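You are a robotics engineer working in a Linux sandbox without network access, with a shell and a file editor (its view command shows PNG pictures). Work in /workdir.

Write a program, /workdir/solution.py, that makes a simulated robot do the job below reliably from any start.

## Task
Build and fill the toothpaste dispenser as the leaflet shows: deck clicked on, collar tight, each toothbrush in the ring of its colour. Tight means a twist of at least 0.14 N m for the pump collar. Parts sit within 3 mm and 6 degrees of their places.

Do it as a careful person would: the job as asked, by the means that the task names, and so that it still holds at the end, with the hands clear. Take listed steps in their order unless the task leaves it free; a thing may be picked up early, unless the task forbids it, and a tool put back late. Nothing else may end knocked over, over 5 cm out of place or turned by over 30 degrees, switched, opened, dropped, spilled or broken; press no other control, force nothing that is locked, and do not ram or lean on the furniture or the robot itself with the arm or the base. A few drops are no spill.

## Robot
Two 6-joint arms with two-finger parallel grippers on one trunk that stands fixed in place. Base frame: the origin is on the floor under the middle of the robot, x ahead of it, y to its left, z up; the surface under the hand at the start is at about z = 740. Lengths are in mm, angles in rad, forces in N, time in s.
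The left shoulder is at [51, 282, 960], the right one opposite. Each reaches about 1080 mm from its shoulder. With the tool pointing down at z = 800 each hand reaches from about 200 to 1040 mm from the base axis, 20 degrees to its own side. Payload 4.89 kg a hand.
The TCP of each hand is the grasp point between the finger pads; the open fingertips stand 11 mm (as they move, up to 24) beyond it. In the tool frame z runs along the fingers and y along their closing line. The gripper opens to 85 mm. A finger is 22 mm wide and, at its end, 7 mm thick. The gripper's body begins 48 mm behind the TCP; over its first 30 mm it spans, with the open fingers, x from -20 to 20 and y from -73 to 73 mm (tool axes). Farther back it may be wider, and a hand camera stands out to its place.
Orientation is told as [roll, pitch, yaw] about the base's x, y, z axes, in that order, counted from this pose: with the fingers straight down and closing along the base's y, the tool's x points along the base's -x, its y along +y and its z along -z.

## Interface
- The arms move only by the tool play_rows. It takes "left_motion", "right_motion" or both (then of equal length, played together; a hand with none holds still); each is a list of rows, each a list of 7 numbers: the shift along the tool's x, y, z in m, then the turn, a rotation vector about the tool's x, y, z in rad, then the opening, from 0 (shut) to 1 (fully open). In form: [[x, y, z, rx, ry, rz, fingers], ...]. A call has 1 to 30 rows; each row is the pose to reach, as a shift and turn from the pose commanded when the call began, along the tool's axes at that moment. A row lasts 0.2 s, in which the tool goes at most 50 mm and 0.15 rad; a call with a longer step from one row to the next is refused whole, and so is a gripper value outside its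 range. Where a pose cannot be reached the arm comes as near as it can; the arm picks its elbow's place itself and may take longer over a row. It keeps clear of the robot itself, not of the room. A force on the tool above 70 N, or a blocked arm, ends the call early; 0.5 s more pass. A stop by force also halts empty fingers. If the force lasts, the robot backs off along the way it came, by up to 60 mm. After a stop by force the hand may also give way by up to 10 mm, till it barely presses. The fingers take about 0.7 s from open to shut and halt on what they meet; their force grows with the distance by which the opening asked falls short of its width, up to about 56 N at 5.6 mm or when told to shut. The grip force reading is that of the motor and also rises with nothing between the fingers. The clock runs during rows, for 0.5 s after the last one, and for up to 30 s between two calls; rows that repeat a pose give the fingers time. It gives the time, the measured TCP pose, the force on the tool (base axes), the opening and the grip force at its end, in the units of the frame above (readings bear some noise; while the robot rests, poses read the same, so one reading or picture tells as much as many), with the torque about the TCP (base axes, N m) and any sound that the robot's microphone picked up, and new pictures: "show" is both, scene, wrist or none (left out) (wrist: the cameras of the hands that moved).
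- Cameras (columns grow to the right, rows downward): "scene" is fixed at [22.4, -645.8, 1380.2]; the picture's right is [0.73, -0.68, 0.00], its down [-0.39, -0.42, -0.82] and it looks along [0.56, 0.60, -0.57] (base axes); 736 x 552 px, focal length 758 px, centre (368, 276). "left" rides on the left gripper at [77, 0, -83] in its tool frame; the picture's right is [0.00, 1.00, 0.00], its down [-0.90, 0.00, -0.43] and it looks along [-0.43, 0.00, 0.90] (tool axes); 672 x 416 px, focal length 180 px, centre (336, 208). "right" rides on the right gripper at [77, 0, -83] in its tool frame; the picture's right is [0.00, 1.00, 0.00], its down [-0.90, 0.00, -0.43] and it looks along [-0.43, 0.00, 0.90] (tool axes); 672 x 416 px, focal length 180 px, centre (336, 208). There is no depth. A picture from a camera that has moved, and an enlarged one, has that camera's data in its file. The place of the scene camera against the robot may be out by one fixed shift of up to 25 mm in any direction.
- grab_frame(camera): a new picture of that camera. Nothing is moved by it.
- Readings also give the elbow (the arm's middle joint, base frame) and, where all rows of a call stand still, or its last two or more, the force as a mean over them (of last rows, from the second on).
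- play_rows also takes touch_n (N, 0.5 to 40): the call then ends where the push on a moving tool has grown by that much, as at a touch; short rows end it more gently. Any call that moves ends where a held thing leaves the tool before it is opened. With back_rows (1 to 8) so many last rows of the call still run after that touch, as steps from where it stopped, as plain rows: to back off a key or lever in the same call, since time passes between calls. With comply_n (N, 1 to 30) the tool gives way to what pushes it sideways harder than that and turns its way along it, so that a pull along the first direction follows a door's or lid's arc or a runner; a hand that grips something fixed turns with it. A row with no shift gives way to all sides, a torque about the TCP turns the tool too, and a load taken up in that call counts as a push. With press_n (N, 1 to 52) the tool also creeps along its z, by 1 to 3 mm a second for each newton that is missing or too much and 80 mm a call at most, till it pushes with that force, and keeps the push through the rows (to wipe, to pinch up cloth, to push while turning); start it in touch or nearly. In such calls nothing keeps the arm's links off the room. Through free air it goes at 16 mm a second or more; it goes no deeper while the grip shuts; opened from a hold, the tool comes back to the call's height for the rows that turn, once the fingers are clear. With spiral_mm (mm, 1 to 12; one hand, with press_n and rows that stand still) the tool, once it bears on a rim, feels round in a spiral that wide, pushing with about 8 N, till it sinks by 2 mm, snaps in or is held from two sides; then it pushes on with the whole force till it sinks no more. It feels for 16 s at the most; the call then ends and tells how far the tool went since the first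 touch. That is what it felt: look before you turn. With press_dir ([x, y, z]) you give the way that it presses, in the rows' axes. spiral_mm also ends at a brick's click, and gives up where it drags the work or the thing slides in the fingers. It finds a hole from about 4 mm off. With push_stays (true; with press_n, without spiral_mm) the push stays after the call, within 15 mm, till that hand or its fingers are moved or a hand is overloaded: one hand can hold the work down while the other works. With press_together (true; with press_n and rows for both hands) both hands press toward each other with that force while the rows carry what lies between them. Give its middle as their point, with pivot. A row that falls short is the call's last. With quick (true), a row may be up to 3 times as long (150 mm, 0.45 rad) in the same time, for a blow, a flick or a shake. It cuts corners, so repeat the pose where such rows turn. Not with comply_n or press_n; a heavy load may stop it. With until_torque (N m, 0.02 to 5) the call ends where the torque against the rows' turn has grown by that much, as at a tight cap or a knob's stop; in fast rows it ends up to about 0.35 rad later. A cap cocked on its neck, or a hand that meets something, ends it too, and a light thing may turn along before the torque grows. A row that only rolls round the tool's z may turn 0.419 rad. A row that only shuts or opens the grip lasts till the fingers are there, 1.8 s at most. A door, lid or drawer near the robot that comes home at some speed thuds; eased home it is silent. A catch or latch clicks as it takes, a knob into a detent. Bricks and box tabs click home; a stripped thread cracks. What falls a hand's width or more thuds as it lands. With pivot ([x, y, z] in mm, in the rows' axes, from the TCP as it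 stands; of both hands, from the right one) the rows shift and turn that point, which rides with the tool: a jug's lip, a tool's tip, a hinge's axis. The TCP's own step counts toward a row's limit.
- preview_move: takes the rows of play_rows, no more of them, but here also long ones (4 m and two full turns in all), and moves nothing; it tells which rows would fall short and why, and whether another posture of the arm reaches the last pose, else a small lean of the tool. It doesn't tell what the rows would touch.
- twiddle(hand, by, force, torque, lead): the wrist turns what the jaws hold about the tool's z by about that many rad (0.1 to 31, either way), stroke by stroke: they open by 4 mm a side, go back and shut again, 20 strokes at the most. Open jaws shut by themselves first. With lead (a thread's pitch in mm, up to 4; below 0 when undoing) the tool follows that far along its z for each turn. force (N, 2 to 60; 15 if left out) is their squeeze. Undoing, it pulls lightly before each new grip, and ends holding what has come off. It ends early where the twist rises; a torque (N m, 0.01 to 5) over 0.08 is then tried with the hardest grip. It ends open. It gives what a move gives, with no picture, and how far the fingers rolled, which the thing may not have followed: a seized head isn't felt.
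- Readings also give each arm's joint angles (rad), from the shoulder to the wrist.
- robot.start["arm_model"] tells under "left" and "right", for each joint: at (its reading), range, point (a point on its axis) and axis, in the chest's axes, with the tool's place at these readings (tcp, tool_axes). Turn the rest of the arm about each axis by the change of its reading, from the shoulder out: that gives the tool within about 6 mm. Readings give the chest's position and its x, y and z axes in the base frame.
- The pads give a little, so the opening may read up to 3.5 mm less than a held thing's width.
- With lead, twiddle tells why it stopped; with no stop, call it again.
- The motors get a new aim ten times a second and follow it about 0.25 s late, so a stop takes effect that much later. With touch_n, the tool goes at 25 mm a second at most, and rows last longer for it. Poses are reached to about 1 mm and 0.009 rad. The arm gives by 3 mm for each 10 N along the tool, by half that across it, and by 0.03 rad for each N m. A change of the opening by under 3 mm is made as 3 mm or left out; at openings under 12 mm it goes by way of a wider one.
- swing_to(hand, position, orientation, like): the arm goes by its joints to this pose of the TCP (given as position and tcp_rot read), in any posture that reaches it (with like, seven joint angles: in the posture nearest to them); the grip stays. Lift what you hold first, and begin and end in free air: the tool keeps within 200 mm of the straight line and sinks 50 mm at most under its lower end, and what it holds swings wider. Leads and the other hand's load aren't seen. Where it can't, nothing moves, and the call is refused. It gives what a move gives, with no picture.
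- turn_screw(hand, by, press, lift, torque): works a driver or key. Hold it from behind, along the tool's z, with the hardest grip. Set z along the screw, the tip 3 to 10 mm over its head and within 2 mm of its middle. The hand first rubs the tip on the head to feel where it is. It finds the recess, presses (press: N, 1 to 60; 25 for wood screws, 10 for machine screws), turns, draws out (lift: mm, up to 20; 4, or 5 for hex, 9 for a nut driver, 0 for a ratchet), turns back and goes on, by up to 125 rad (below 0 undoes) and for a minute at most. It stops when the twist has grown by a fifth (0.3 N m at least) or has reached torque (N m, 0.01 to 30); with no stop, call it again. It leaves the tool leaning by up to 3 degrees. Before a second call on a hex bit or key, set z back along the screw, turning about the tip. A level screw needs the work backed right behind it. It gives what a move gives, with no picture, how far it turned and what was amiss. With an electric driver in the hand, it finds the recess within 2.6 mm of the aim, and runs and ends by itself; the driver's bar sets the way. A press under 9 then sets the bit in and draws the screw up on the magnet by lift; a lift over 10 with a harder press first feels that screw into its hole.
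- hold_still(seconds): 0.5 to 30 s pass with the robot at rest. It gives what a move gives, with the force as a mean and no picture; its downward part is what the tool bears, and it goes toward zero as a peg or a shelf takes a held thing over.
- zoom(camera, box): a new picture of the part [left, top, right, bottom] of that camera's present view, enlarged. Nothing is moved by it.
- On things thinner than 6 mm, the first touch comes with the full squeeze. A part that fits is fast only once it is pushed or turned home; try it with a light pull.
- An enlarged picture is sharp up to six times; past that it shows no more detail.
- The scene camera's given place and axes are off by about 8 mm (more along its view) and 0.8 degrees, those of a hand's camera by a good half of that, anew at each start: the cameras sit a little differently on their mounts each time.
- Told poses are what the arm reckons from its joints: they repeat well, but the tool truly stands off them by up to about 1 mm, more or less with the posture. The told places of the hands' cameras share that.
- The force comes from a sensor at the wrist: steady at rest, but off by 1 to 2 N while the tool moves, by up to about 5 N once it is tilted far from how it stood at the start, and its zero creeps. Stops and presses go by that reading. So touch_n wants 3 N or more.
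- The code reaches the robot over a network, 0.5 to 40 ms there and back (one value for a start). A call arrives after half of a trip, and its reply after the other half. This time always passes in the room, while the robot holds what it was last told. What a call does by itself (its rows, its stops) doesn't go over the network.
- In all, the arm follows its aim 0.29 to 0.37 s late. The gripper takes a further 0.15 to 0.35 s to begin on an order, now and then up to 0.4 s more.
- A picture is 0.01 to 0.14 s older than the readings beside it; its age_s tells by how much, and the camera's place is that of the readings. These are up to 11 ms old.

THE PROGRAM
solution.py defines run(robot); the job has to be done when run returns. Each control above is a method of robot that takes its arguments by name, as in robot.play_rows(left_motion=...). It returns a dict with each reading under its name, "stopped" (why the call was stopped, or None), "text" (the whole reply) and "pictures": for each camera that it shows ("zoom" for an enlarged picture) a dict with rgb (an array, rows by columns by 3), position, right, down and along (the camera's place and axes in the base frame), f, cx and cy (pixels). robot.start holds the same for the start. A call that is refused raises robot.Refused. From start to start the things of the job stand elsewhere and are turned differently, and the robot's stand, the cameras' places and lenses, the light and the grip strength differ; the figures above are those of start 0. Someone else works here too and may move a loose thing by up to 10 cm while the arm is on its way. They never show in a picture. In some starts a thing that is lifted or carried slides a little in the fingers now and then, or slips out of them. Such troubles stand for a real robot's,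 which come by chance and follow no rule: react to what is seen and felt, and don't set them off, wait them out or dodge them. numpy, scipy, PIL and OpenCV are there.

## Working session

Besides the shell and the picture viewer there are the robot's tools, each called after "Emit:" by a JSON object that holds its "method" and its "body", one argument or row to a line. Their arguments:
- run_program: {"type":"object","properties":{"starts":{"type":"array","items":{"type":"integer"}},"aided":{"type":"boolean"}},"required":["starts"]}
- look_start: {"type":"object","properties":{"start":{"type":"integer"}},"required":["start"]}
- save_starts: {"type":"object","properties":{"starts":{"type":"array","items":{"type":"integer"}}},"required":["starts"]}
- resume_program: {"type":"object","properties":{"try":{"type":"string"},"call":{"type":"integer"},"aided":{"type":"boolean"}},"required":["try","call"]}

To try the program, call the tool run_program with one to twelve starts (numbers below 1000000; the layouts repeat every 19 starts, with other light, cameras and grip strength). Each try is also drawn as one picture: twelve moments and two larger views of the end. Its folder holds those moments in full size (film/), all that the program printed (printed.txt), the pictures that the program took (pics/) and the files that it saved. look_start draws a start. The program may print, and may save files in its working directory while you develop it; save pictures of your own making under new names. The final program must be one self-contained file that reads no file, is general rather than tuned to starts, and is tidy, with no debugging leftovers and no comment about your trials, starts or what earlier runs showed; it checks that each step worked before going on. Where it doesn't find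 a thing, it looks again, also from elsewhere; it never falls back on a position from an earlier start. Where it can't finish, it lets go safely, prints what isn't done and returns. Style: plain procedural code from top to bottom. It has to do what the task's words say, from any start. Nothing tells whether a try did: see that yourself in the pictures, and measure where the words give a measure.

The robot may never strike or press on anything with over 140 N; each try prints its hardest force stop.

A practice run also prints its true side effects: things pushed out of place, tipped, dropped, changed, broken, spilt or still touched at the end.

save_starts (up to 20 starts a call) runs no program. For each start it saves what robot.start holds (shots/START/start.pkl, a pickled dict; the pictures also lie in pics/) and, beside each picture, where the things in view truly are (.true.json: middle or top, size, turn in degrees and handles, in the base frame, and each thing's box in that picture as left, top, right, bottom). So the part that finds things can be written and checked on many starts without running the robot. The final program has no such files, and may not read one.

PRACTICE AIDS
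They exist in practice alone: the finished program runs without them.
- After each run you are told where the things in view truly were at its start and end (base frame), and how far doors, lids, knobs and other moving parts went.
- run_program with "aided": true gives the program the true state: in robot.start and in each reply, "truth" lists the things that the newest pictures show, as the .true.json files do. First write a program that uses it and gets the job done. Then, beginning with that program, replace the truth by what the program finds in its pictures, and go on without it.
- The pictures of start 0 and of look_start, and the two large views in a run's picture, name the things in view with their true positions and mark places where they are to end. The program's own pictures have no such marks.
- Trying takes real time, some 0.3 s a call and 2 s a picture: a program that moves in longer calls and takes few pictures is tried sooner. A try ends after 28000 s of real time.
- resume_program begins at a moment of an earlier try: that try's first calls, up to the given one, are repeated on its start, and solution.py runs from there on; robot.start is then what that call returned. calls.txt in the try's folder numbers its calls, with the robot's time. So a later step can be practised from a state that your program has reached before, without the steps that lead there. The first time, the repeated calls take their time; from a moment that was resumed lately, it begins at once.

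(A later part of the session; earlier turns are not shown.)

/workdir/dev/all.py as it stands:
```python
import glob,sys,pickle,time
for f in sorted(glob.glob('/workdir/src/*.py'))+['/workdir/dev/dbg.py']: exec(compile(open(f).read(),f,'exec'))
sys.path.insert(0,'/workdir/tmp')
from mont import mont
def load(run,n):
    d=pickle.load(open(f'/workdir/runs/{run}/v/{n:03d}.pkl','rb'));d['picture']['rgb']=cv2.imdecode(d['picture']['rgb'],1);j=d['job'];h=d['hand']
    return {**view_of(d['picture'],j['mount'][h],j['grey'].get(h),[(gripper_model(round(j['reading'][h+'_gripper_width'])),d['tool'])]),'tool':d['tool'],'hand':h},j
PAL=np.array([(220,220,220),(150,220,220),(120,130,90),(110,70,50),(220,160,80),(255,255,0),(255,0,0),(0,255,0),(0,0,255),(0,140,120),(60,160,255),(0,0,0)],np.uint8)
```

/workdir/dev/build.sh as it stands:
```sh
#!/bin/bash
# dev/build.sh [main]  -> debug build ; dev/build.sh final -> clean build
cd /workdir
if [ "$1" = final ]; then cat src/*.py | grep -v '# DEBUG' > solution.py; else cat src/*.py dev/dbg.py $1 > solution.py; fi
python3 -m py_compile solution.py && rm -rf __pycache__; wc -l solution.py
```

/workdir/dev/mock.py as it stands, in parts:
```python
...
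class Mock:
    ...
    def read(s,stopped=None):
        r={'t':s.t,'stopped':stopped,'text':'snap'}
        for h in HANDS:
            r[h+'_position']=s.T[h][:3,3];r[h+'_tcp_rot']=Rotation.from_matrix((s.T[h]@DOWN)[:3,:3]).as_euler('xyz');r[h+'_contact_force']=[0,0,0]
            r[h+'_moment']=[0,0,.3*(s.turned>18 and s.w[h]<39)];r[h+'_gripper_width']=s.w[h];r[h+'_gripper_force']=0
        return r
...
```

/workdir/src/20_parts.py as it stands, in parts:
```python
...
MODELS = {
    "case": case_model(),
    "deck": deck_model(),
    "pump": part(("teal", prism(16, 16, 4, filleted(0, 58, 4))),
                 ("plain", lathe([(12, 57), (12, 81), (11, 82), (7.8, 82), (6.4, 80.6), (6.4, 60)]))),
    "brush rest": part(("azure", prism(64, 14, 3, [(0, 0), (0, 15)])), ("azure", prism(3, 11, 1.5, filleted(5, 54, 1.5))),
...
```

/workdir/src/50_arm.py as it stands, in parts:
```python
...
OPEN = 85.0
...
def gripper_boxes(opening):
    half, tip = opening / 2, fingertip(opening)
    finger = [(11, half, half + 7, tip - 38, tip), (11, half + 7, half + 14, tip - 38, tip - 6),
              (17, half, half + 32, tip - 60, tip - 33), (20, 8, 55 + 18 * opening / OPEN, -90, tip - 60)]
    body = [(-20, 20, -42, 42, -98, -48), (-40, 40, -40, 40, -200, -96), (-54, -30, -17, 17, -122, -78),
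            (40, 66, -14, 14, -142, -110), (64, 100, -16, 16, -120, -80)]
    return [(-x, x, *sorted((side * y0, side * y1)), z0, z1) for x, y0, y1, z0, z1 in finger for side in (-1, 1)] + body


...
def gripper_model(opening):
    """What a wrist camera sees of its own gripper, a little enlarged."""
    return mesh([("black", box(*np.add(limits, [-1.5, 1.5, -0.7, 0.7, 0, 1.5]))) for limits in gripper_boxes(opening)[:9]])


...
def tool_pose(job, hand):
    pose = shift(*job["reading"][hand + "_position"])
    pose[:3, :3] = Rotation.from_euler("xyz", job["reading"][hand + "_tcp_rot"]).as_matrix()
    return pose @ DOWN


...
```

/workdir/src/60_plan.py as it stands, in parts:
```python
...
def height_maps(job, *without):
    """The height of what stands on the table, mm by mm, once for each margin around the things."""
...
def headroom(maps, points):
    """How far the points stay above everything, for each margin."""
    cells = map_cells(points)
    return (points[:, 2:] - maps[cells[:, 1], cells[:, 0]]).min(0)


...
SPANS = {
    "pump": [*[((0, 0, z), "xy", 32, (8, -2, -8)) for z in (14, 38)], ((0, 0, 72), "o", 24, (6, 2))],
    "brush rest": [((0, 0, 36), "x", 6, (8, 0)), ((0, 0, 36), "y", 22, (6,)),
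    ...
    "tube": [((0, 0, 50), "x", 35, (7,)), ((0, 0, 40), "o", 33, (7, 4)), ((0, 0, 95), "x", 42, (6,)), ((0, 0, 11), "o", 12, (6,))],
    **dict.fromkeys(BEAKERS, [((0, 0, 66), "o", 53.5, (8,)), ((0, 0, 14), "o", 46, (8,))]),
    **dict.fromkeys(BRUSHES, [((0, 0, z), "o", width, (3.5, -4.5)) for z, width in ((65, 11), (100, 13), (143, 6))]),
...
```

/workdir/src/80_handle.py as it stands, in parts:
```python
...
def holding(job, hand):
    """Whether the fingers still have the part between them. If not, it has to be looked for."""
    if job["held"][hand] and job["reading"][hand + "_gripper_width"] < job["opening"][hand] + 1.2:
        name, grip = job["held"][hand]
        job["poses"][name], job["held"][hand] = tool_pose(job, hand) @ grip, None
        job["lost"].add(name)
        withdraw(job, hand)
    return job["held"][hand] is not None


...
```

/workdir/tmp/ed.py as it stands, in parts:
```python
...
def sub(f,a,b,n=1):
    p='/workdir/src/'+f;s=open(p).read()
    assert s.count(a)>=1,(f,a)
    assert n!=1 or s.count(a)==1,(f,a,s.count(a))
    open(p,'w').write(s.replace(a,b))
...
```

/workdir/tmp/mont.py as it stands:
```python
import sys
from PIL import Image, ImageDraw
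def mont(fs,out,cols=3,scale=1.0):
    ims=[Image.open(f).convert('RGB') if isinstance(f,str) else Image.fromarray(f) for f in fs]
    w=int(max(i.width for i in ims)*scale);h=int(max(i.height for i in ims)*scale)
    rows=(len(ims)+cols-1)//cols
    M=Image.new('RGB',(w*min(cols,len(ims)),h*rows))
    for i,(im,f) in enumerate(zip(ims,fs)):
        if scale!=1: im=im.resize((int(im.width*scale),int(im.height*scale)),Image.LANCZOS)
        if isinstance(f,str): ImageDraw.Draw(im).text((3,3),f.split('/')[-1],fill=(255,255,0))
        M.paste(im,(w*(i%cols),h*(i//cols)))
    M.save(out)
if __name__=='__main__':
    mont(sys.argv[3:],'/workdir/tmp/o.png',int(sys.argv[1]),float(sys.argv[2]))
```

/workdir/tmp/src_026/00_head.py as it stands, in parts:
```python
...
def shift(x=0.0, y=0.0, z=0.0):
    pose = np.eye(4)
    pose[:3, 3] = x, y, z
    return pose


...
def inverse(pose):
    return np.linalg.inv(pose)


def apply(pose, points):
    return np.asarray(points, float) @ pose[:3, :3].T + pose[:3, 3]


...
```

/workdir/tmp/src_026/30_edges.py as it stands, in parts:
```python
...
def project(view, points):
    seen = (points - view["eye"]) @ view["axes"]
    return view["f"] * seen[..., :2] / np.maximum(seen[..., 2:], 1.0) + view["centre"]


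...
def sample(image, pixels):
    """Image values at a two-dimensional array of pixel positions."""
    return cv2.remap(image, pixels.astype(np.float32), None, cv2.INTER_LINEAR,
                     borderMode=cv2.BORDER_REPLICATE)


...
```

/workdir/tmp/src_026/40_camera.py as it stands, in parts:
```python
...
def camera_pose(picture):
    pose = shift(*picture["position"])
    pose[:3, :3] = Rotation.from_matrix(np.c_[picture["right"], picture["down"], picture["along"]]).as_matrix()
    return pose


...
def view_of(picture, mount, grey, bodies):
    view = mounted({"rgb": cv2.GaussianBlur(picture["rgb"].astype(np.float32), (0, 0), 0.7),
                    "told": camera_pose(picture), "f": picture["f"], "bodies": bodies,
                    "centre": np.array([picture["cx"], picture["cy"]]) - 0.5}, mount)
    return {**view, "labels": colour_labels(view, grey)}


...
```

```bash
cd /workdir && export OMP_NUM_THREADS=1; cat > tmp/q.py <<'E'
exec(open('/workdir/dev/all.py').read())
S=pickle.load(open('/workdir/shots/0/start.pkl','rb'));j=pickle.load(open('/workdir/runs/025_start0/cp/pump.pkl','rb'))
p=S['pictures']['left'];v=view_of(p,j['mount']['left'],None,[]);tool=camera_pose(p)@inverse(j['lens']['left']['place'])
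outs=[]
for X in (7,13):
    ys,zs=np.meshgrid(np.arange(20,90,.125),np.arange(20,-70,-.125));P=np.stack([np.full_like(ys,X),ys,zs],-1)
    im=sample(p['rgb'].astype(np.float32),project(v,apply(tool,P)));im=(255*(im/255)**.55).astype(np.uint8)
    for b in gripper_boxes(85)[:8]:
        cv2.rectangle(im,(int((b[2]-20)*8),int((20-b[4])*8)),(int((b[3]-20)*8),int((20-b[5])*8)),(255,0,255),1)
    outs.append(im)
cv2.imwrite('/workdir/tmp/o.png',np.hstack(outs)[...,::-1])
E
python3 tmp/q.py
```

```text
(no output)
```

View /workdir/tmp/o.png

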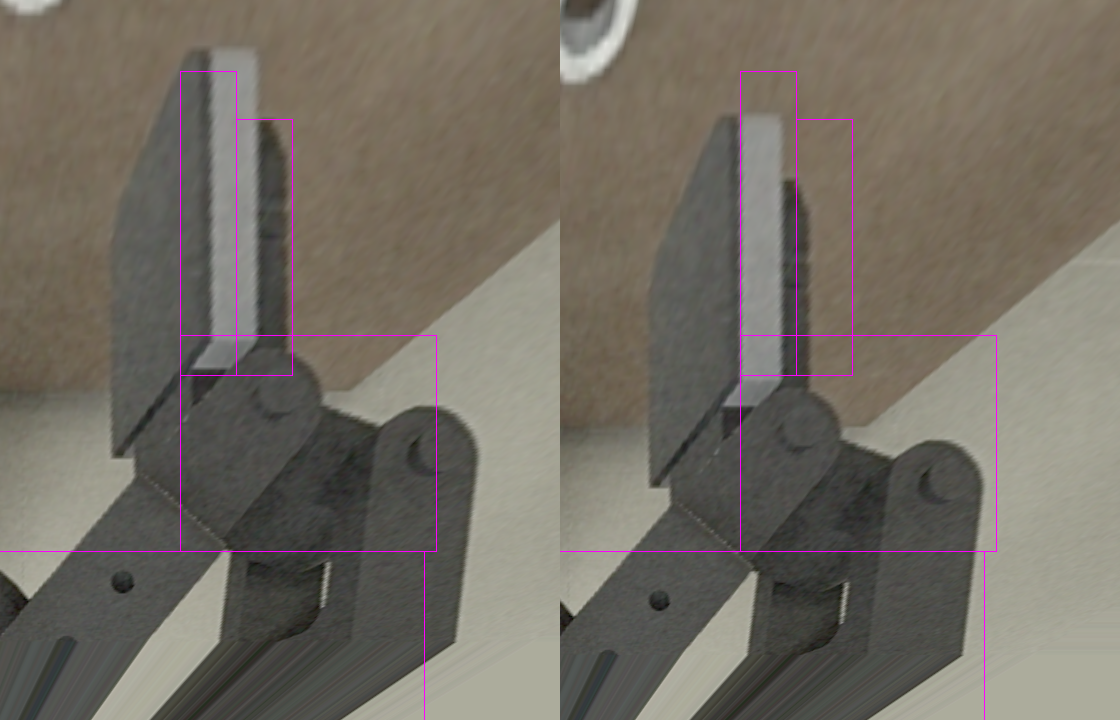

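```bash
cd /workdir/tmp && cat a.txt b.txt | tail -4; export OMP_NUM_THREADS=1 && cat > e.py <<'E'
from ed import *
sub('50_arm.py','''              (17, half, half + 32, tip - 60, tip - 33), (20, 8, 55 + 18 * opening / OPEN, -90, tip - 60)]''','''              (16, half, half + 15, tip - 60, tip - 36), (16, half + 15, half + 32, tip - 60, tip - 43),
              (20, 8, 55 + 18 * opening / OPEN, -90, tip - 60)]''')
sub('50_arm.py','gripper_boxes(opening)[:9]','gripper_boxes(opening)[:11]')
sub('60_plan.py','"xy", 32, (8, -2, -8))','"xy", 32, (8, 2, -5))')
sub('80_handle.py','''        job["poses"][name], job["held"][hand] = tool_pose(job, hand) @ grip, None
        job["lost"].add(name)''','''        pose = tool_pose(job, hand) @ grip
        fall = max(headroom(height_maps(job, name), apply(pose, MODELS[name]["dots"]))[0], 0)
        job["poses"][name], job["held"][hand] = shift(z=-fall) @ pose, None
        job["lost"].add(name)''')
E
python3 e.py; cd ..; timeout 500 python3 dev/mock2.py 15:33 11:91 11:33
```

```text
soap holder failed 0  moves 38 cpu148
soap failed 0  moves 27 cpu62
first beaker failed 2 7/a1 10/a1 moves 48 cpu588
tube failed 0  moves 24 cpu59
15:33 pump True pump*:r16 pump:r0  cpu23
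11:91 paddle False   cpu1
11:33 pump True pump*:r16 pump:r9  cpu44
```

```bash
cd /workdir/tmp && tail -n1 a.txt b.txt; export OMP_NUM_THREADS=1 && cat > e.py <<'E'
from ed import *
sub('60_plan.py','((0, 0, 14), "o", 46, (8,))]','((0, 0, 14), "o", 46, (8,)), ((0, 16, 39), "z", 78, (10,))]')
E
python3 e.py; cd ..; (timeout 570 python3 dev/mock2.py 7 8 first_beaker > tmp/a.txt; timeout 400 python3 dev/mock2.py 10 11 first_beaker >> tmp/a.txt) & timeout 570 python3 dev/mock.py $(seq 0 18); wait; cat tmp/a.txt
```

```text
==> a.txt <==
collar failed 0  moves 19 cpu381

==> b.txt <==
green brush failed 1 10/a2 moves 37 cpu183
0 [565.   4.  87.] tub*:l8 tub:l5 | None  744s cpu19
1 [677. -98. -86.] dec*:r0 tub:l6 | None  751s cpu13
2 [ 776. -165.  -97.] bru:l6 dec*:r0 tub:l5 | None  741s cpu12
3 [ 638. -153. -103.] dec*:r0 tub:l6 | None  730s cpu13
4 [609. -28. -93.] dec*:r0 tub:l5 | None  764s cpu13
5 [594.  14. -86.] dec*:l0 tub*:l9 tub:l6 | None  731s cpu18
6 [ 743.  -39. -106.] dec*:r0 tub:l5 | None  735s cpu12
7 [ 755.   12. -112.] dec*:l0 tub:l5 | None  725s cpu12
8 [ 626. -144.  -81.] dec*:r0 tub:l6 | None  732s cpu12
9 [ 774. -213.   78.] pum:l7 dra:r5 col:r4 tub*:l8 tub:l6 | None {'pump'} 751s cpu17
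10 [655. -93. -97.] dec*:l1 tub:l5 | None  714s cpu13
11 [757.  -1. -93.] dec*:l0 tub:l6 | None  736s cpu12
12 [752. -81. -93.] dec*:l1 tub:l5 | None  718s cpu12
13 [761. -46.  87.] dec*:r0 SLIDEr[-0. 30. 12.] tub:l6 red:r5 yel:r5 gre:r4 | None  834s cpu15
14 [665. -70.  93.] SLIDEl[ 0. 12.  4.] tub*:l8 tub:l5 | None  790s cpu19
15 [746. -52. -98.] dec*:r0 tub:l5 | None  739s cpu13
16 [ 642. -134.   65.] SLIDEl[-6.  6.  4.] tub:l6 | None  750s cpu11
17 [666.  63. -86.] dec*:l0 tub:l5 | None  731s cpu13
18 [614.  36. -92.] dec*:l0 tub:l6 | None  703s cpu12
first beaker failed 0  moves 2 cpu45
first beaker failed 0  moves 2 cpu21
```

```bash
cd /workdir && dev/build.sh dev/none.py && rm -rf tmp/src_027 && cp -r src tmp/src_027
```

```text
2090 solution.py
```

Emit:
{"method": "run_program", "body": {
  "starts": [57,58,59,60,61,62,63,64,65,66]
}}

```text
start 57: the program ran to its end; ended at 1434 s after 790 calls; force stops 0; side effects: none; picture: runs/027_start57/film.png
truly, at the start (base frame, mm): dispenser case middle [566.0, 4.0, 771.0], turned 87.0 degrees; brush rest middle [395.0, 214.0, 767.0], turned -14.0 degrees; paste pump middle [513.0, 179.0, 781.0], turned -18.0 degrees; push paddle middle [437.0, 380.0, 772.0], turned -57.0 degrees; floss drawer middle [537.0, 261.0, 755.0], turned 65.0 degrees; mint toothpaste middle [682.0, 188.0, 753.0], turned -7.0 degrees; red toothbrush middle [611.0, -359.0, 837.0], turned -116.0 degrees; yellow toothbrush middle [650.0, -278.0, 837.0], turned -116.0 degrees; green toothbrush middle [591.0, -400.0, 837.0], turned -116.0 degrees; blue toothbrush middle [630.0, -319.0, 837.0], turned -116.0 degrees; small beaker middle [392.0, -206.0, 779.0], turned 122.0 degrees; small beaker middle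 [377.0, -291.0, 779.0], turned 1.0 degrees; soap holder middle [467.0, -319.0, 748.0], turned 86.0 degrees; amber soap middle [509.0, -231.0, 752.0], turned 131.0 degrees; top deck middle [395.0, -3.0, 756.0], turned -88.0 degrees; pump collar middle [756.0, 320.0, 748.0], turned -63.0 degrees
truly, at the end (base frame, mm): dispenser case middle [561.0, 5.0, 771.0], turned 86.0 degrees; brush rest middle [518.0, -37.0, 771.0], turned -94.0 degrees; paste pump middle [578.0, -72.0, 785.0], turned 175.0 degrees; push paddle middle [612.0, -74.0, 772.0], turned 86.0 degrees; floss drawer middle [604.0, 62.0, 759.0], turned 86.0 degrees; mint toothpaste middle [578.0, -71.0, 881.0], turned -94.0 degrees; red toothbrush middle [517.0, -88.0, 840.0], turned 86.0 degrees; yellow toothbrush middle [519.0, -54.0, 840.0], turned 86.0 degrees; green toothbrush middle [522.0, -20.0, 840.0], turned 87.0 degrees; blue toothbrush middle [525.0, 13.0, 840.0], turned 86.0 degrees; small beaker middle [535.0, 91.0, 847.0], turned 118.0 degrees; small beaker middle [596.0, 87.0, 847.0], turned 8.0 degrees; soap holder middle [589.0, 6.0, 816.0], turned 87.0 degrees; amber soap middle [590.0, 7.0, 824.0], turned 87.0 degrees; top deck middle [561.0, 5.0, 812.0], turned 86.0 degrees; pump collar middle [578.0, -72.0, 817.0], turned -94.0 degrees
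The dispenser is built and filled.

start 58: the program ran to its end; ended at 1313 s after 727 calls; force stops 0; side effects: none; picture: runs/027_start58/film.png
truly, at the start (base frame, mm): dispenser case middle [678.0, -99.0, 771.0], turned -87.0 degrees; brush rest middle [657.0, 189.0, 767.0], turned 168.0 degrees; paste pump middle [496.0, 371.0, 781.0], turned 128.0 degrees; push paddle middle [567.0, 349.0, 772.0], turned -91.0 degrees; floss drawer middle [837.0, 244.0, 755.0], turned 159.0 degrees; mint toothpaste middle [496.0, 258.0, 753.0], turned -108.0 degrees; red toothbrush middle [717.0, -419.0, 837.0], turned -76.0 degrees; yellow toothbrush middle [695.0, -331.0, 837.0], turned -76.0 degrees; green toothbrush middle [728.0, -462.0, 837.0], turned -76.0 degrees; blue toothbrush middle [706.0, -375.0, 837.0], turned -76.0 degrees; small beaker middle [484.0, -342.0, 779.0], turned -179.0 degrees; small beaker middle [855.0, -331.0, 779.0], turned -43.0 degrees; soap holder middle [792.0, -183.0, 748.0], turned -86.0 degrees; amber soap middle [486.0, -191.0, 752.0], turned 178.0 degrees; top deck middle [503.0, -13.0, 756.0], turned -85.0 degrees; pump collar middle [636.0, 101.0, 748.0], turned -84.0 degrees
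truly, at the end (base frame, mm): dispenser case middle [677.0, -100.0, 771.0], turned -87.0 degrees; brush rest middle [714.0, -53.0, 771.0], turned 93.0 degrees; paste pump middle [651.0, -26.0, 785.0], turned 3.0 degrees; push paddle middle [617.0, -27.0, 772.0], turned -87.0 degrees; floss drawer middle [640.0, -162.0, 759.0], turned -87.0 degrees; mint toothpaste middle [651.0, -25.0, 881.0], turned 93.0 degrees; red toothbrush middle [709.0, -2.0, 840.0], turned -86.0 degrees; yellow toothbrush middle [710.0, -35.0, 840.0], turned -86.0 degrees; green toothbrush middle [712.0, -69.0, 840.0], turned -86.0 degrees; blue toothbrush middle [715.0, -103.0, 840.0], turned -86.0 degrees; small beaker middle [651.0, -186.0, 847.0], turned -168.0 degrees; small beaker middle [712.0, -183.0, 847.0], turned -58.0 degrees; soap holder middle [649.0, -103.0, 816.0], turned -87.0 degrees; amber soap middle [648.0, -102.0, 824.0], turned 94.0 degrees; top deck middle [677.0, -100.0, 812.0], turned -87.0 degrees; pump collar middle [651.0, -26.0, 817.0], turned -112.0 degrees
The dispenser is built and filled.

start 59: the program ran to its end; ended at 230 s after 98 calls; force stops 0; side effects: none; picture: runs/027_start59/film.png
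truly, at the start (base frame, mm): dispenser case middle [777.0, -165.0, 771.0], turned -97.0 degrees; brush rest middle [984.0, 40.0, 767.0], turned 56.0 degrees; paste pump middle [632.0, 351.0, 781.0], turned 151.0 degrees; push paddle middle [709.0, 263.0, 772.0], turned -99.0 degrees; floss drawer middle [761.0, 18.0, 755.0], turned -93.0 degrees; mint toothpaste middle [651.0, 84.0, 753.0], turned -11.0 degrees; red toothbrush middle [814.0, -427.0, 837.0], turned -72.0 degrees; yellow toothbrush middle [786.0, -342.0, 837.0], turned -72.0 degrees; green toothbrush middle [828.0, -470.0, 837.0], turned -72.0 degrees; blue toothbrush middle [800.0, -385.0, 837.0], turned -72.0 degrees; small beaker middle [850.0, -596.0, 779.0], turned -15.0 degrees; small beaker middle [688.0, -471.0, 779.0], turned 66.0 degrees; soap holder middle [562.0, -434.0, 748.0], turned 17.0 degrees; amber soap middle [659.0, -387.0, 752.0], turned -26.0 degrees; top deck middle [606.0, -143.0, 756.0], turned -93.0 degrees; pump collar middle [554.0, 68.0, 748.0], turned -39.0 degrees
truly, at the end (base frame, mm): dispenser case middle [777.0, -165.0, 771.0], turned -97.0 degrees; brush rest middle [984.0, 40.0, 767.0], turned 56.0 degrees; paste pump middle [764.0, -87.0, 785.0], turned 174.0 degrees; push paddle middle [709.0, 263.0, 772.0], turned -99.0 degrees; floss drawer middle [761.0, 18.0, 755.0], turned -93.0 degrees; mint toothpaste middle [651.0, 84.0, 753.0], turned -11.0 degrees; red toothbrush middle [814.0, -427.0, 837.0], turned -72.0 degrees; yellow toothbrush middle [786.0, -342.0, 837.0], turned -72.0 degrees; green toothbrush middle [828.0, -470.0, 837.0], turned -72.0 degrees; blue toothbrush middle [800.0, -385.0, 837.0], turned -72.0 degrees; small beaker middle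 [850.0, -596.0, 779.0], turned -15.0 degrees; small beaker middle [688.0, -471.0, 779.0], turned 66.0 degrees; soap holder middle [562.0, -434.0, 748.0], turned 17.0 degrees; amber soap middle [659.0, -387.0, 752.0], turned -26.0 degrees; top deck middle [606.0, -143.0, 756.0], turned -93.0 degrees; pump collar middle [554.0, 68.0, 748.0], turned -39.0 degrees
Stopped: the brush rest could not be put in. Not done: brush rest, paddle, drawer, deck, collar, soap holder, soap, first beaker, second beaker, tube, red brush, yellow brush, green brush, blue brush.

start 60: the program ran to its end; ended at 1515 s after 817 calls; force stops 0; side effects: none; picture: runs/027_start60/film.png
truly, at the start (base frame, mm): dispenser case middle [638.0, -153.0, 771.0], turned -103.0 degrees; brush rest middle [605.0, 46.0, 767.0], turned 21.0 degrees; paste pump middle [793.0, 148.0, 781.0], turned -79.0 degrees; push paddle middle [486.0, 281.0, 772.0], turned -112.0 degrees; floss drawer middle [448.0, 94.0, 755.0], turned -105.0 degrees; mint toothpaste middle [753.0, 237.0, 753.0], turned -126.0 degrees; red toothbrush middle [627.0, -488.0, 837.0], turned -88.0 degrees; yellow toothbrush middle [623.0, -398.0, 837.0], turned -88.0 degrees; green toothbrush middle [628.0, -533.0, 837.0], turned -88.0 degrees; blue toothbrush middle [625.0, -443.0, 837.0], turned -88.0 degrees; small beaker middle [424.0, -533.0, 779.0], turned 5.0 degrees; small beaker middle [528.0, -466.0, 779.0], turned 159.0 degrees; soap holder middle [426.0, -402.0, 748.0], turned 148.0 degrees; amber soap middle [490.0, -320.0, 752.0], turned -29.0 degrees; top deck middle [449.0, -107.0, 756.0], turned -88.0 degrees; pump collar middle [583.0, 117.0, 748.0], turned -90.0 degrees
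truly, at the end (base frame, mm): dispenser case middle [639.0, -154.0, 771.0], turned -102.0 degrees; brush rest middle [687.0, -119.0, 771.0], turned -102.0 degrees; paste pump middle [634.0, -75.0, 785.0], turned 167.0 degrees; push paddle middle [600.0, -68.0, 772.0], turned -102.0 degrees; floss drawer middle [587.0, -204.0, 759.0], turned -102.0 degrees; mint toothpaste middle [633.0, -75.0, 881.0], turned 78.0 degrees; red toothbrush middle [696.0, -68.0, 840.0], turned -103.0 degrees; yellow toothbrush middle [688.0, -102.0, 840.0], turned -103.0 degrees; green toothbrush middle [682.0, -135.0, 840.0], turned -103.0 degrees; blue toothbrush middle [674.0, -169.0, 840.0], turned -102.0 degrees; small beaker middle [651.0, -242.0, 847.0], turned 54.0 degrees; small beaker middle [591.0, -229.0, 847.0], turned -179.0 degrees; soap holder middle [611.0, -150.0, 816.0], turned 78.0 degrees; amber soap middle [610.0, -151.0, 824.0], turned -102.0 degrees; top deck middle [639.0, -154.0, 812.0], turned -102.0 degrees; pump collar middle [634.0, -75.0, 817.0], turned -82.0 degrees
The dispenser is built and filled.

start 61: the program ran to its end; ended at 1508 s after 830 calls; force stops 0; side effects: none; picture: runs/027_start61/film.png
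truly, at the start (base frame, mm): dispenser case middle [610.0, -28.0, 771.0], turned -93.0 degrees; brush rest middle [445.0, 273.0, 767.0], turned -10.0 degrees; paste pump middle [769.0, -64.0, 781.0], turned -145.0 degrees; push paddle middle [513.0, 413.0, 772.0], turned -111.0 degrees; floss drawer middle [654.0, 176.0, 755.0], turned -137.0 degrees; mint toothpaste middle [529.0, 178.0, 753.0], turned 51.0 degrees; red toothbrush middle [621.0, -357.0, 837.0], turned -111.0 degrees; yellow toothbrush middle [653.0, -272.0, 837.0], turned -111.0 degrees; green toothbrush middle [606.0, -399.0, 837.0], turned -111.0 degrees; blue toothbrush middle [637.0, -315.0, 837.0], turned -111.0 degrees; small beaker middle [522.0, -338.0, 779.0], turned -162.0 degrees; small beaker middle [741.0, -364.0, 779.0], turned 99.0 degrees; soap holder middle [508.0, -244.0, 748.0], turned -13.0 degrees; amber soap middle [448.0, -367.0, 752.0], turned -93.0 degrees; top deck middle [458.0, -26.0, 756.0], turned -90.0 degrees; pump collar middle [689.0, 280.0, 748.0], turned 3.0 degrees
truly, at the end (base frame, mm): dispenser case middle [612.0, -29.0, 771.0], turned -92.0 degrees; brush rest middle [653.0, 15.0, 771.0], turned -92.0 degrees; paste pump middle [593.0, 48.0, 785.0], turned -93.0 degrees; push paddle middle [558.0, 50.0, 772.0], turned -92.0 degrees; floss drawer middle [569.0, -87.0, 759.0], turned -92.0 degrees; mint toothpaste middle [593.0, 49.0, 881.0], turned 88.0 degrees; red toothbrush middle [653.0, 65.0, 840.0], turned -92.0 degrees; yellow toothbrush middle [652.0, 31.0, 840.0], turned -93.0 degrees; green toothbrush middle [649.0, -1.0, 840.0], turned -92.0 degrees; blue toothbrush middle [649.0, -36.0, 840.0], turned -92.0 degrees; small beaker middle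 [578.0, -111.0, 847.0], turned -146.0 degrees; small beaker middle [639.0, -114.0, 847.0], turned 160.0 degrees; soap holder middle [584.0, -30.0, 816.0], turned -92.0 degrees; amber soap middle [585.0, -30.0, 824.0], turned -92.0 degrees; top deck middle [612.0, -29.0, 812.0], turned -92.0 degrees; pump collar middle [593.0, 48.0, 817.0], turned -18.0 degrees
The dispenser is built and filled.

start 62: the program ran to its end; ended at 534 s after 289 calls; force stops 0; side effects: none; picture: runs/027_start62/film.png
truly, at the start (base frame, mm): dispenser case middle [593.0, 14.0, 771.0], turned -86.0 degrees; brush rest middle [750.0, 310.0, 767.0], turned -81.0 degrees; paste pump middle [620.0, 282.0, 781.0], turned 77.0 degrees; push paddle middle [452.0, 372.0, 772.0], turned -94.0 degrees; floss drawer middle [469.0, 258.0, 755.0], turned -141.0 degrees; mint toothpaste middle [707.0, 111.0, 753.0], turned -179.0 degrees; red toothbrush middle [690.0, -352.0, 837.0], turned -61.0 degrees; yellow toothbrush middle [647.0, -273.0, 837.0], turned -61.0 degrees; green toothbrush middle [712.0, -391.0, 837.0], turned -61.0 degrees; blue toothbrush middle [669.0, -312.0, 837.0], turned -61.0 degrees; small beaker middle [546.0, -195.0, 779.0], turned 30.0 degrees; small beaker middle [414.0, -111.0, 779.0], turned 104.0 degrees; soap holder middle [493.0, -296.0, 748.0], turned -1.0 degrees; amber soap middle [430.0, -362.0, 752.0], turned 7.0 degrees; top deck middle [430.0, 65.0, 756.0], turned -88.0 degrees; pump collar middle [639.0, 429.0, 748.0], turned -162.0 degrees
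truly, at the end (base frame, mm): dispenser case middle [593.0, 16.0, 771.0], turned -86.0 degrees; brush rest middle [629.0, 64.0, 771.0], turned -86.0 degrees; paste pump middle [566.0, 90.0, 785.0], turned 5.0 degrees; push paddle middle [531.0, 87.0, 772.0], turned -86.0 degrees; floss drawer middle [558.0, -48.0, 759.0], turned -86.0 degrees; mint toothpaste middle [707.0, 111.0, 753.0], turned -179.0 degrees; red toothbrush middle [690.0, -352.0, 837.0], turned -61.0 degrees; yellow toothbrush middle [647.0, -273.0, 837.0], turned -61.0 degrees; green toothbrush middle [712.0, -391.0, 837.0], turned -61.0 degrees; blue toothbrush middle [669.0, -312.0, 837.0], turned -61.0 degrees; small beaker middle [546.0, -195.0, 779.0], turned 30.0 degrees; small beaker middle [414.0, -111.0, 779.0], turned 104.0 degrees; soap holder middle [493.0, -296.0, 748.0], turned -1.0 degrees; amber soap middle [430.0, -362.0, 752.0], turned 7.0 degrees; top deck middle [593.0, 16.0, 812.0], turned -86.0 degrees; pump collar middle [639.0, 429.0, 748.0], turned -162.0 degrees
Stopped: the collar could not be put in. Not done: collar, soap holder, soap, first beaker, second beaker, tube, red brush, yellow brush, green brush, blue brush.

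start 63: the program ran to its end; ended at 1404 s after 779 calls; force stops 0; side effects: none; picture: runs/027_start63/film.png
truly, at the start (base frame, mm): dispenser case middle [742.0, -39.0, 771.0], turned -106.0 degrees; brush rest middle [857.0, 193.0, 767.0], turned 150.0 degrees; paste pump middle [687.0, 132.0, 781.0], turned 6.0 degrees; push paddle middle [637.0, 381.0, 772.0], turned -101.0 degrees; floss drawer middle [578.0, 148.0, 755.0], turned 4.0 degrees; mint toothpaste middle [546.0, 442.0, 753.0], turned 148.0 degrees; red toothbrush middle [802.0, -403.0, 837.0], turned -95.0 degrees; yellow toothbrush middle [809.0, -313.0, 837.0], turned -95.0 degrees; green toothbrush middle [798.0, -448.0, 837.0], turned -95.0 degrees; blue toothbrush middle [805.0, -358.0, 837.0], turned -95.0 degrees; small beaker middle [712.0, -250.0, 779.0], turned -169.0 degrees; small beaker middle [701.0, -402.0, 779.0], turned -158.0 degrees; soap holder middle [604.0, -314.0, 748.0], turned 52.0 degrees; amber soap middle [502.0, -309.0, 752.0], turned -106.0 degrees; top deck middle [547.0, -94.0, 756.0], turned -90.0 degrees; pump collar middle [742.0, 264.0, 748.0], turned -147.0 degrees
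truly, at the end (base frame, mm): dispenser case middle [743.0, -40.0, 771.0], turned -106.0 degrees; brush rest middle [794.0, -7.0, 771.0], turned 74.0 degrees; paste pump middle [743.0, 39.0, 785.0], turned -17.0 degrees; push paddle middle [711.0, 49.0, 772.0], turned -106.0 degrees; floss drawer middle [688.0, -86.0, 759.0], turned -106.0 degrees; mint toothpaste middle [743.0, 39.0, 881.0], turned 74.0 degrees; red toothbrush middle [805.0, 43.0, 840.0], turned -106.0 degrees; yellow toothbrush middle [796.0, 9.0, 840.0], turned -106.0 degrees; green toothbrush middle [786.0, -23.0, 840.0], turned -106.0 degrees; blue toothbrush middle [777.0, -56.0, 840.0], turned -106.0 degrees; small beaker middle [748.0, -129.0, 847.0], turned -169.0 degrees; small beaker middle [690.0, -112.0, 847.0], turned -131.0 degrees; soap holder middle [715.0, -33.0, 816.0], turned 74.0 degrees; amber soap middle [714.0, -33.0, 824.0], turned -107.0 degrees; top deck middle [743.0, -40.0, 812.0], turned -106.0 degrees; pump collar middle [743.0, 39.0, 817.0], turned -120.0 degrees
The dispenser is built and filled.

start 64: the program ran to its end; ended at 1319 s after 750 calls; force stops 0; side effects: none; picture: runs/027_start64/film.png
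truly, at the start (base frame, mm): dispenser case middle [757.0, 11.0, 771.0], turned -112.0 degrees; brush rest middle [811.0, 405.0, 767.0], turned 144.0 degrees; paste pump middle [615.0, 252.0, 781.0], turned 48.0 degrees; push paddle middle [610.0, 425.0, 772.0], turned -90.0 degrees; floss drawer middle [513.0, 249.0, 755.0], turned -26.0 degrees; mint toothpaste middle [521.0, 489.0, 753.0], turned 172.0 degrees; red toothbrush middle [779.0, -265.0, 837.0], turned -81.0 degrees; yellow toothbrush middle [764.0, -176.0, 837.0], turned -81.0 degrees; green toothbrush middle [786.0, -309.0, 837.0], turned -81.0 degrees; blue toothbrush middle [771.0, -220.0, 837.0], turned -81.0 degrees; small beaker middle [916.0, -400.0, 779.0], turned 161.0 degrees; small beaker middle [920.0, -275.0, 779.0], turned 178.0 degrees; soap holder middle [563.0, -368.0, 748.0], turned -90.0 degrees; amber soap middle [569.0, -261.0, 752.0], turned -168.0 degrees; top deck middle [556.0, 39.0, 756.0], turned -87.0 degrees; pump collar middle [817.0, 231.0, 748.0], turned 152.0 degrees
truly, at the end (base frame, mm): dispenser case middle [758.0, 11.0, 771.0], turned -112.0 degrees; brush rest middle [812.0, 37.0, 771.0], turned 68.0 degrees; paste pump middle [766.0, 89.0, 785.0], turned 157.0 degrees; push paddle middle [735.0, 103.0, 772.0], turned -112.0 degrees; floss drawer middle [696.0, -29.0, 759.0], turned -113.0 degrees; mint toothpaste middle [766.0, 89.0, 881.0], turned 67.0 degrees; red toothbrush middle [830.0, 86.0, 840.0], turned -112.0 degrees; yellow toothbrush middle [816.0, 55.0, 840.0], turned -112.0 degrees; green toothbrush middle [804.0, 22.0, 840.0], turned -112.0 degrees; blue toothbrush middle [790.0, -8.0, 840.0], turned -112.0 degrees; small beaker middle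 [754.0, -79.0, 847.0], turned 177.0 degrees; small beaker middle [698.0, -55.0, 847.0], turned 165.0 degrees; soap holder middle [731.0, 20.0, 816.0], turned -112.0 degrees; amber soap middle [730.0, 21.0, 824.0], turned -113.0 degrees; top deck middle [758.0, 11.0, 812.0], turned -112.0 degrees; pump collar middle [766.0, 89.0, 817.0], turned 125.0 degrees
The dispenser is built and filled.

start 65: the program ran to its end; ended at 1329 s after 742 calls; force stops 0; side effects: none; picture: runs/027_start65/film.png
truly, at the start (base frame, mm): dispenser case middle [625.0, -144.0, 771.0], turned -81.0 degrees; brush rest middle [660.0, 134.0, 767.0], turned -170.0 degrees; paste pump middle [636.0, 62.0, 781.0], turned -10.0 degrees; push paddle middle [490.0, 264.0, 772.0], turned -91.0 degrees; floss drawer middle [713.0, 257.0, 755.0], turned 68.0 degrees; mint toothpaste middle [460.0, 156.0, 753.0], turned -79.0 degrees; red toothbrush middle [721.0, -415.0, 837.0], turned -94.0 degrees; yellow toothbrush middle [728.0, -325.0, 837.0], turned -94.0 degrees; green toothbrush middle [718.0, -460.0, 837.0], turned -94.0 degrees; blue toothbrush middle [724.0, -370.0, 837.0], turned -94.0 degrees; small beaker middle [444.0, -368.0, 779.0], turned 41.0 degrees; small beaker middle [699.0, -605.0, 779.0], turned -12.0 degrees; soap holder middle [594.0, -440.0, 748.0], turned 107.0 degrees; amber soap middle [502.0, -538.0, 752.0], turned -28.0 degrees; top deck middle [449.0, -80.0, 756.0], turned -93.0 degrees; pump collar middle [410.0, 318.0, 748.0], turned -141.0 degrees
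truly, at the end (base frame, mm): dispenser case middle [625.0, -144.0, 771.0], turned -82.0 degrees; brush rest middle [658.0, -93.0, 771.0], turned -82.0 degrees; paste pump middle [593.0, -72.0, 785.0], turned -82.0 degrees; push paddle middle [559.0, -77.0, 772.0], turned -82.0 degrees; floss drawer middle [595.0, -209.0, 759.0], turned -82.0 degrees; mint toothpaste middle [593.0, -72.0, 881.0], turned 98.0 degrees; red toothbrush middle [649.0, -43.0, 840.0], turned -81.0 degrees; yellow toothbrush middle [654.0, -76.0, 840.0], turned -81.0 degrees; green toothbrush middle [659.0, -111.0, 840.0], turned -81.0 degrees; blue toothbrush middle [664.0, -144.0, 840.0], turned -81.0 degrees; small beaker middle [606.0, -232.0, 847.0], turned 59.0 degrees; small beaker middle [668.0, -222.0, 847.0], turned 33.0 degrees; soap holder middle [598.0, -150.0, 816.0], turned 99.0 degrees; amber soap middle [598.0, -149.0, 824.0], turned 99.0 degrees; top deck middle [625.0, -144.0, 812.0], turned -82.0 degrees; pump collar middle [593.0, -72.0, 817.0], turned -169.0 degrees
The dispenser is built and filled.

start 66: the program ran to its end; ended at 1446 s after 804 calls; force stops 0; side effects: none; picture: runs/027_start66/film.png
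truly, at the start (base frame, mm): dispenser case middle [773.0, -212.0, 771.0], turned 79.0 degrees; brush rest middle [898.0, -21.0, 767.0], turned 85.0 degrees; paste pump middle [906.0, 262.0, 781.0], turned 28.0 degrees; push paddle middle [566.0, 259.0, 772.0], turned -107.0 degrees; floss drawer middle [703.0, 103.0, 755.0], turned -58.0 degrees; mint toothpaste middle [872.0, 111.0, 753.0], turned 96.0 degrees; red toothbrush middle [872.0, -488.0, 837.0], turned -86.0 degrees; yellow toothbrush middle [866.0, -399.0, 837.0], turned -86.0 degrees; green toothbrush middle [875.0, -533.0, 837.0], turned -86.0 degrees; blue toothbrush middle [869.0, -444.0, 837.0], turned -86.0 degrees; small beaker middle [802.0, -614.0, 779.0], turned 150.0 degrees; small beaker middle [712.0, -503.0, 779.0], turned 12.0 degrees; soap holder middle [571.0, -468.0, 748.0], turned -34.0 degrees; amber soap middle [676.0, -573.0, 752.0], turned 176.0 degrees; top deck middle [601.0, -192.0, 756.0], turned -90.0 degrees; pump collar middle [668.0, -23.0, 748.0], turned -97.0 degrees
truly, at the end (base frame, mm): dispenser case middle [761.0, -211.0, 771.0], turned 81.0 degrees; brush rest middle [715.0, -249.0, 771.0], turned 82.0 degrees; paste pump middle [771.0, -290.0, 785.0], turned -9.0 degrees; push paddle middle [804.0, -295.0, 772.0], turned 81.0 degrees; floss drawer middle [810.0, -158.0, 759.0], turned 81.0 degrees; mint toothpaste middle [771.0, -290.0, 881.0], turned 82.0 degrees; red toothbrush middle [709.0, -300.0, 840.0], turned 82.0 degrees; yellow toothbrush middle [714.0, -267.0, 840.0], turned 82.0 degrees; green toothbrush middle [720.0, -233.0, 840.0], turned 81.0 degrees; blue toothbrush middle [724.0, -199.0, 840.0], turned 82.0 degrees; small beaker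 middle [803.0, -133.0, 847.0], turned 180.0 degrees; small beaker middle [743.0, -124.0, 847.0], turned 20.0 degrees; soap holder middle [788.0, -213.0, 816.0], turned -98.0 degrees; amber soap middle [789.0, -213.0, 824.0], turned -98.0 degrees; top deck middle [761.0, -211.0, 812.0], turned 81.0 degrees; pump collar middle [771.0, -290.0, 817.0], turned -67.0 degrees
The dispenser is built and filled.
```

```bash
cd /workdir && ls && ls runs | tail -25 && wc -l src/*.py && tail -30 runs/027_start59/log.txt | cut -c1-260
```

```text
dev
pics
runs
shots
solution.py
src
start0
tmp
025_start13
025_start14
025_start16
025_start5
025_start6
025_start8
025_start9
026_start10
026_start11
026_start12
026_start13
026_start14
026_start15
026_start17
026_start18
027_start57
027_start58
027_start59
027_start60
027_start61
027_start62
027_start63
027_start64
027_start65
027_start66
    76 src/00_head.py
    75 src/10_shapes.py
   100 src/20_parts.py
   158 src/30_edges.py
    84 src/40_camera.py
   169 src/45_detect.py
   147 src/50_arm.py
   363 src/60_plan.py
   136 src/65_search.py
   215 src/70_look.py
   252 src/80_handle.py
   163 src/85_finish.py
    87 src/90_run.py
  2025 total
[112s c44] identify pump 0.33 [631.97 351.73 740.     0.     0.   150.53]
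[112s c48] identify brush rest 0.27 [983.52  39.45 740.     0.     0.    56.3 ]
[112s c52] identify soap 0.32 [ 658.08 -387.12  740.      0.      0.    153.59]
[112s c56] identify drawer 0.36 [770.12  18.07 740.     0.     0.   -93.28]
[112s c60] identify soap holder 0.37 [ 561.5  -433.3   740.      0.      0.     17.57]
[112s c62] identify collar 0.43 [553.73  68.59 740.     0.     0.     6.64]
[112s c62] ## checkpoint pump t 111.6
[112s c63] === transfer pump left 1.3 54 [ -0.     0.    63.68 180.     0.     0.  ] case
[145s c63]   fit#24 pump [0.57 0.59] d [-0.02 -0.12  0.  ] [0.   0.   0.22]
[152s c64]   fit#25 pump [0.43 0.45] d [ 0.29 -0.15  0.  ] [ 0.    0.   -0.43]
[154s c64] gripped pump 32.0 59.4 [ 0.  -0.4  0.5]
[157s c65]   fit#26 pump [0.54 0.54] d [0.04 0.25 0.01] [-0.19 -0.02  0.11]
[165s c66]   fit#27 case [0.48] d [ 1.42 -0.6   0.  ] [ 0.    0.   -0.23]
[165s c67]   fit#28 pump [0.18 0.45] d [-0.08 -0.36 -3.48] [ 0.09 -0.17 -1.19]
[165s c67] insert pump [-0.  0.] left 31.63 off [-1.76  0.   31.63]
[170s c67]    > stopped in row 8 (left hand): touch
[170s c67]   fit#29 case [0.47] d [-0.16  0.41  0.  ] [ 0.    0.   -0.01]
[170s c68]   fit#30 pump [0.42 0.44] d [0.02 0.44 0.03] [-0.07  0.08  0.12]
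[170s c68] insert pump [ 0. -0.] left 13.86 off [ 0.1   0.01 13.86]
[189s c68]    > stopped in row 6 (left hand): touch
[193s c68]    lag left [ -0.4  -0.7 -13.9]
[193s c68] pressed [-2.6  1.4 50.5] [ -0.4  -0.7 -13.9]
[196s c68]    lag left [  0.14   0.37 -23.56]
[198s c68]    lag left [-1.66  1.4  -4.23]
[198s c68] pushed left 0.0 -0.14781273154721927
[204s c69]   fit#31 case [0.58] d [0.28 0.05 0.  ] [0.   0.   0.03]
[204s c69]   fit#32 pump [0.51 0.59] d [0.49 0.02 0.76] [ 0.19 -0.14  1.72]
[204s c70] placed pump 0.9015017497587962 1.7319610377013344
[204s c70] ## checkpoint brush rest t 203.7
[226s c80]    lag left [3.4 1.7 2.2]
```

```bash
cd /workdir && tail -30 runs/027_start62/log.txt | cut -c1-260
```

```text
[414s c109]   fit#73 drawer [0.31 0.36] d [ 0.5   0.26 -0.99] [-0.16 -0.26 -0.07]
[414s c109] insert drawer [0.59 0.1 ] left 29.44 off [-29.3   -3.03  -0.26]
[434s c110] pushed left 0.0 -0.3711718945762818
[439s c110]   fit#74 case [0.43] d [ 0.77 -0.22  0.  ] [0.   0.   0.41]
[439s c111]   fit#75 drawer [0.47 0.48] d [-0.26 -0.2  -0.04] [-0.19  1.2  -0.5 ]
[439s c111] placed drawer 0.3304931455855312 1.3151187981601755
[439s c111] ## checkpoint deck t 438.7
[439s c111] === transfer deck left 0.1 28 [ -3.   13.   44.1 180.    0.  180. ] case
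[444s c113]   fit#76 deck [0.69 0.69] d [0.07 0.01 0.  ] [ 0.   -0.   -0.03]
[453s c114]   fit#77 deck [0.68 0.68] d [-0.   -0.14  0.  ] [-0.    0.   -0.02]
[457s c114] gripped deck 5.9 54.8 [0.6 1.  0.7]
[460s c116]   fit#78 deck [0.64 0.64] d [ 0.16 -0.07 -0.1 ] [ 0.13  0.02 -0.01]
[466s c117]   fit#79 case [0.58] d [-0.89  0.31  0.  ] [ 0.    0.   -0.23]
[470s c119]   fit#80 deck [0.6 0.6] d [0.58 0.39 0.08] [ 0.1   0.01 -0.03]
[470s c119] insert deck [-0.  0.] left 46.46 off [ 0.24  1.31 46.46]
[482s c119]    > stopped in row 15 (left hand): touch
[482s c121]   fit#81 deck [0.63 0.63] d [-0.3   0.19 -0.17] [-0.14  0.01 -0.01]
[482s c121] insert deck [ 0. -0.] left 1.37 off [0.22 0.58 1.37]
[487s c121]    > heard: snap
[487s c121] pressed [-2.   1.6 33.5] [-0.1 -0.1 -1.3]
[490s c121]    lag left [ -1.49   0.67 -16.38]
[491s c123]   fit#82 deck [0.66 0.66] d [-0.07 -0.38  0.35] [0.19 0.07 0.06]
[491s c123] left 0.2308945240642969
[512s c124] pressed [ 0.5  1.3 49.6] [0.36 0.   0.52]
[514s c124]    lag left [ -2.29   1.69 -23.27]
[515s c124] pushed left 0.0 0.015270063047637443
[520s c124]   fit#83 deck [0.63] d [-2.34  0.63  0.  ] [ 0.    0.   -0.12]
[520s c126]   fit#84 deck [0.63 0.63] d [ 0.    0.01 -0.05] [ 0.04 -0.21  0.  ]
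[520s c126] placed deck 0.07904137652618572 0.21132899042770387
[520s c126] ## checkpoint collar t 519.6
```

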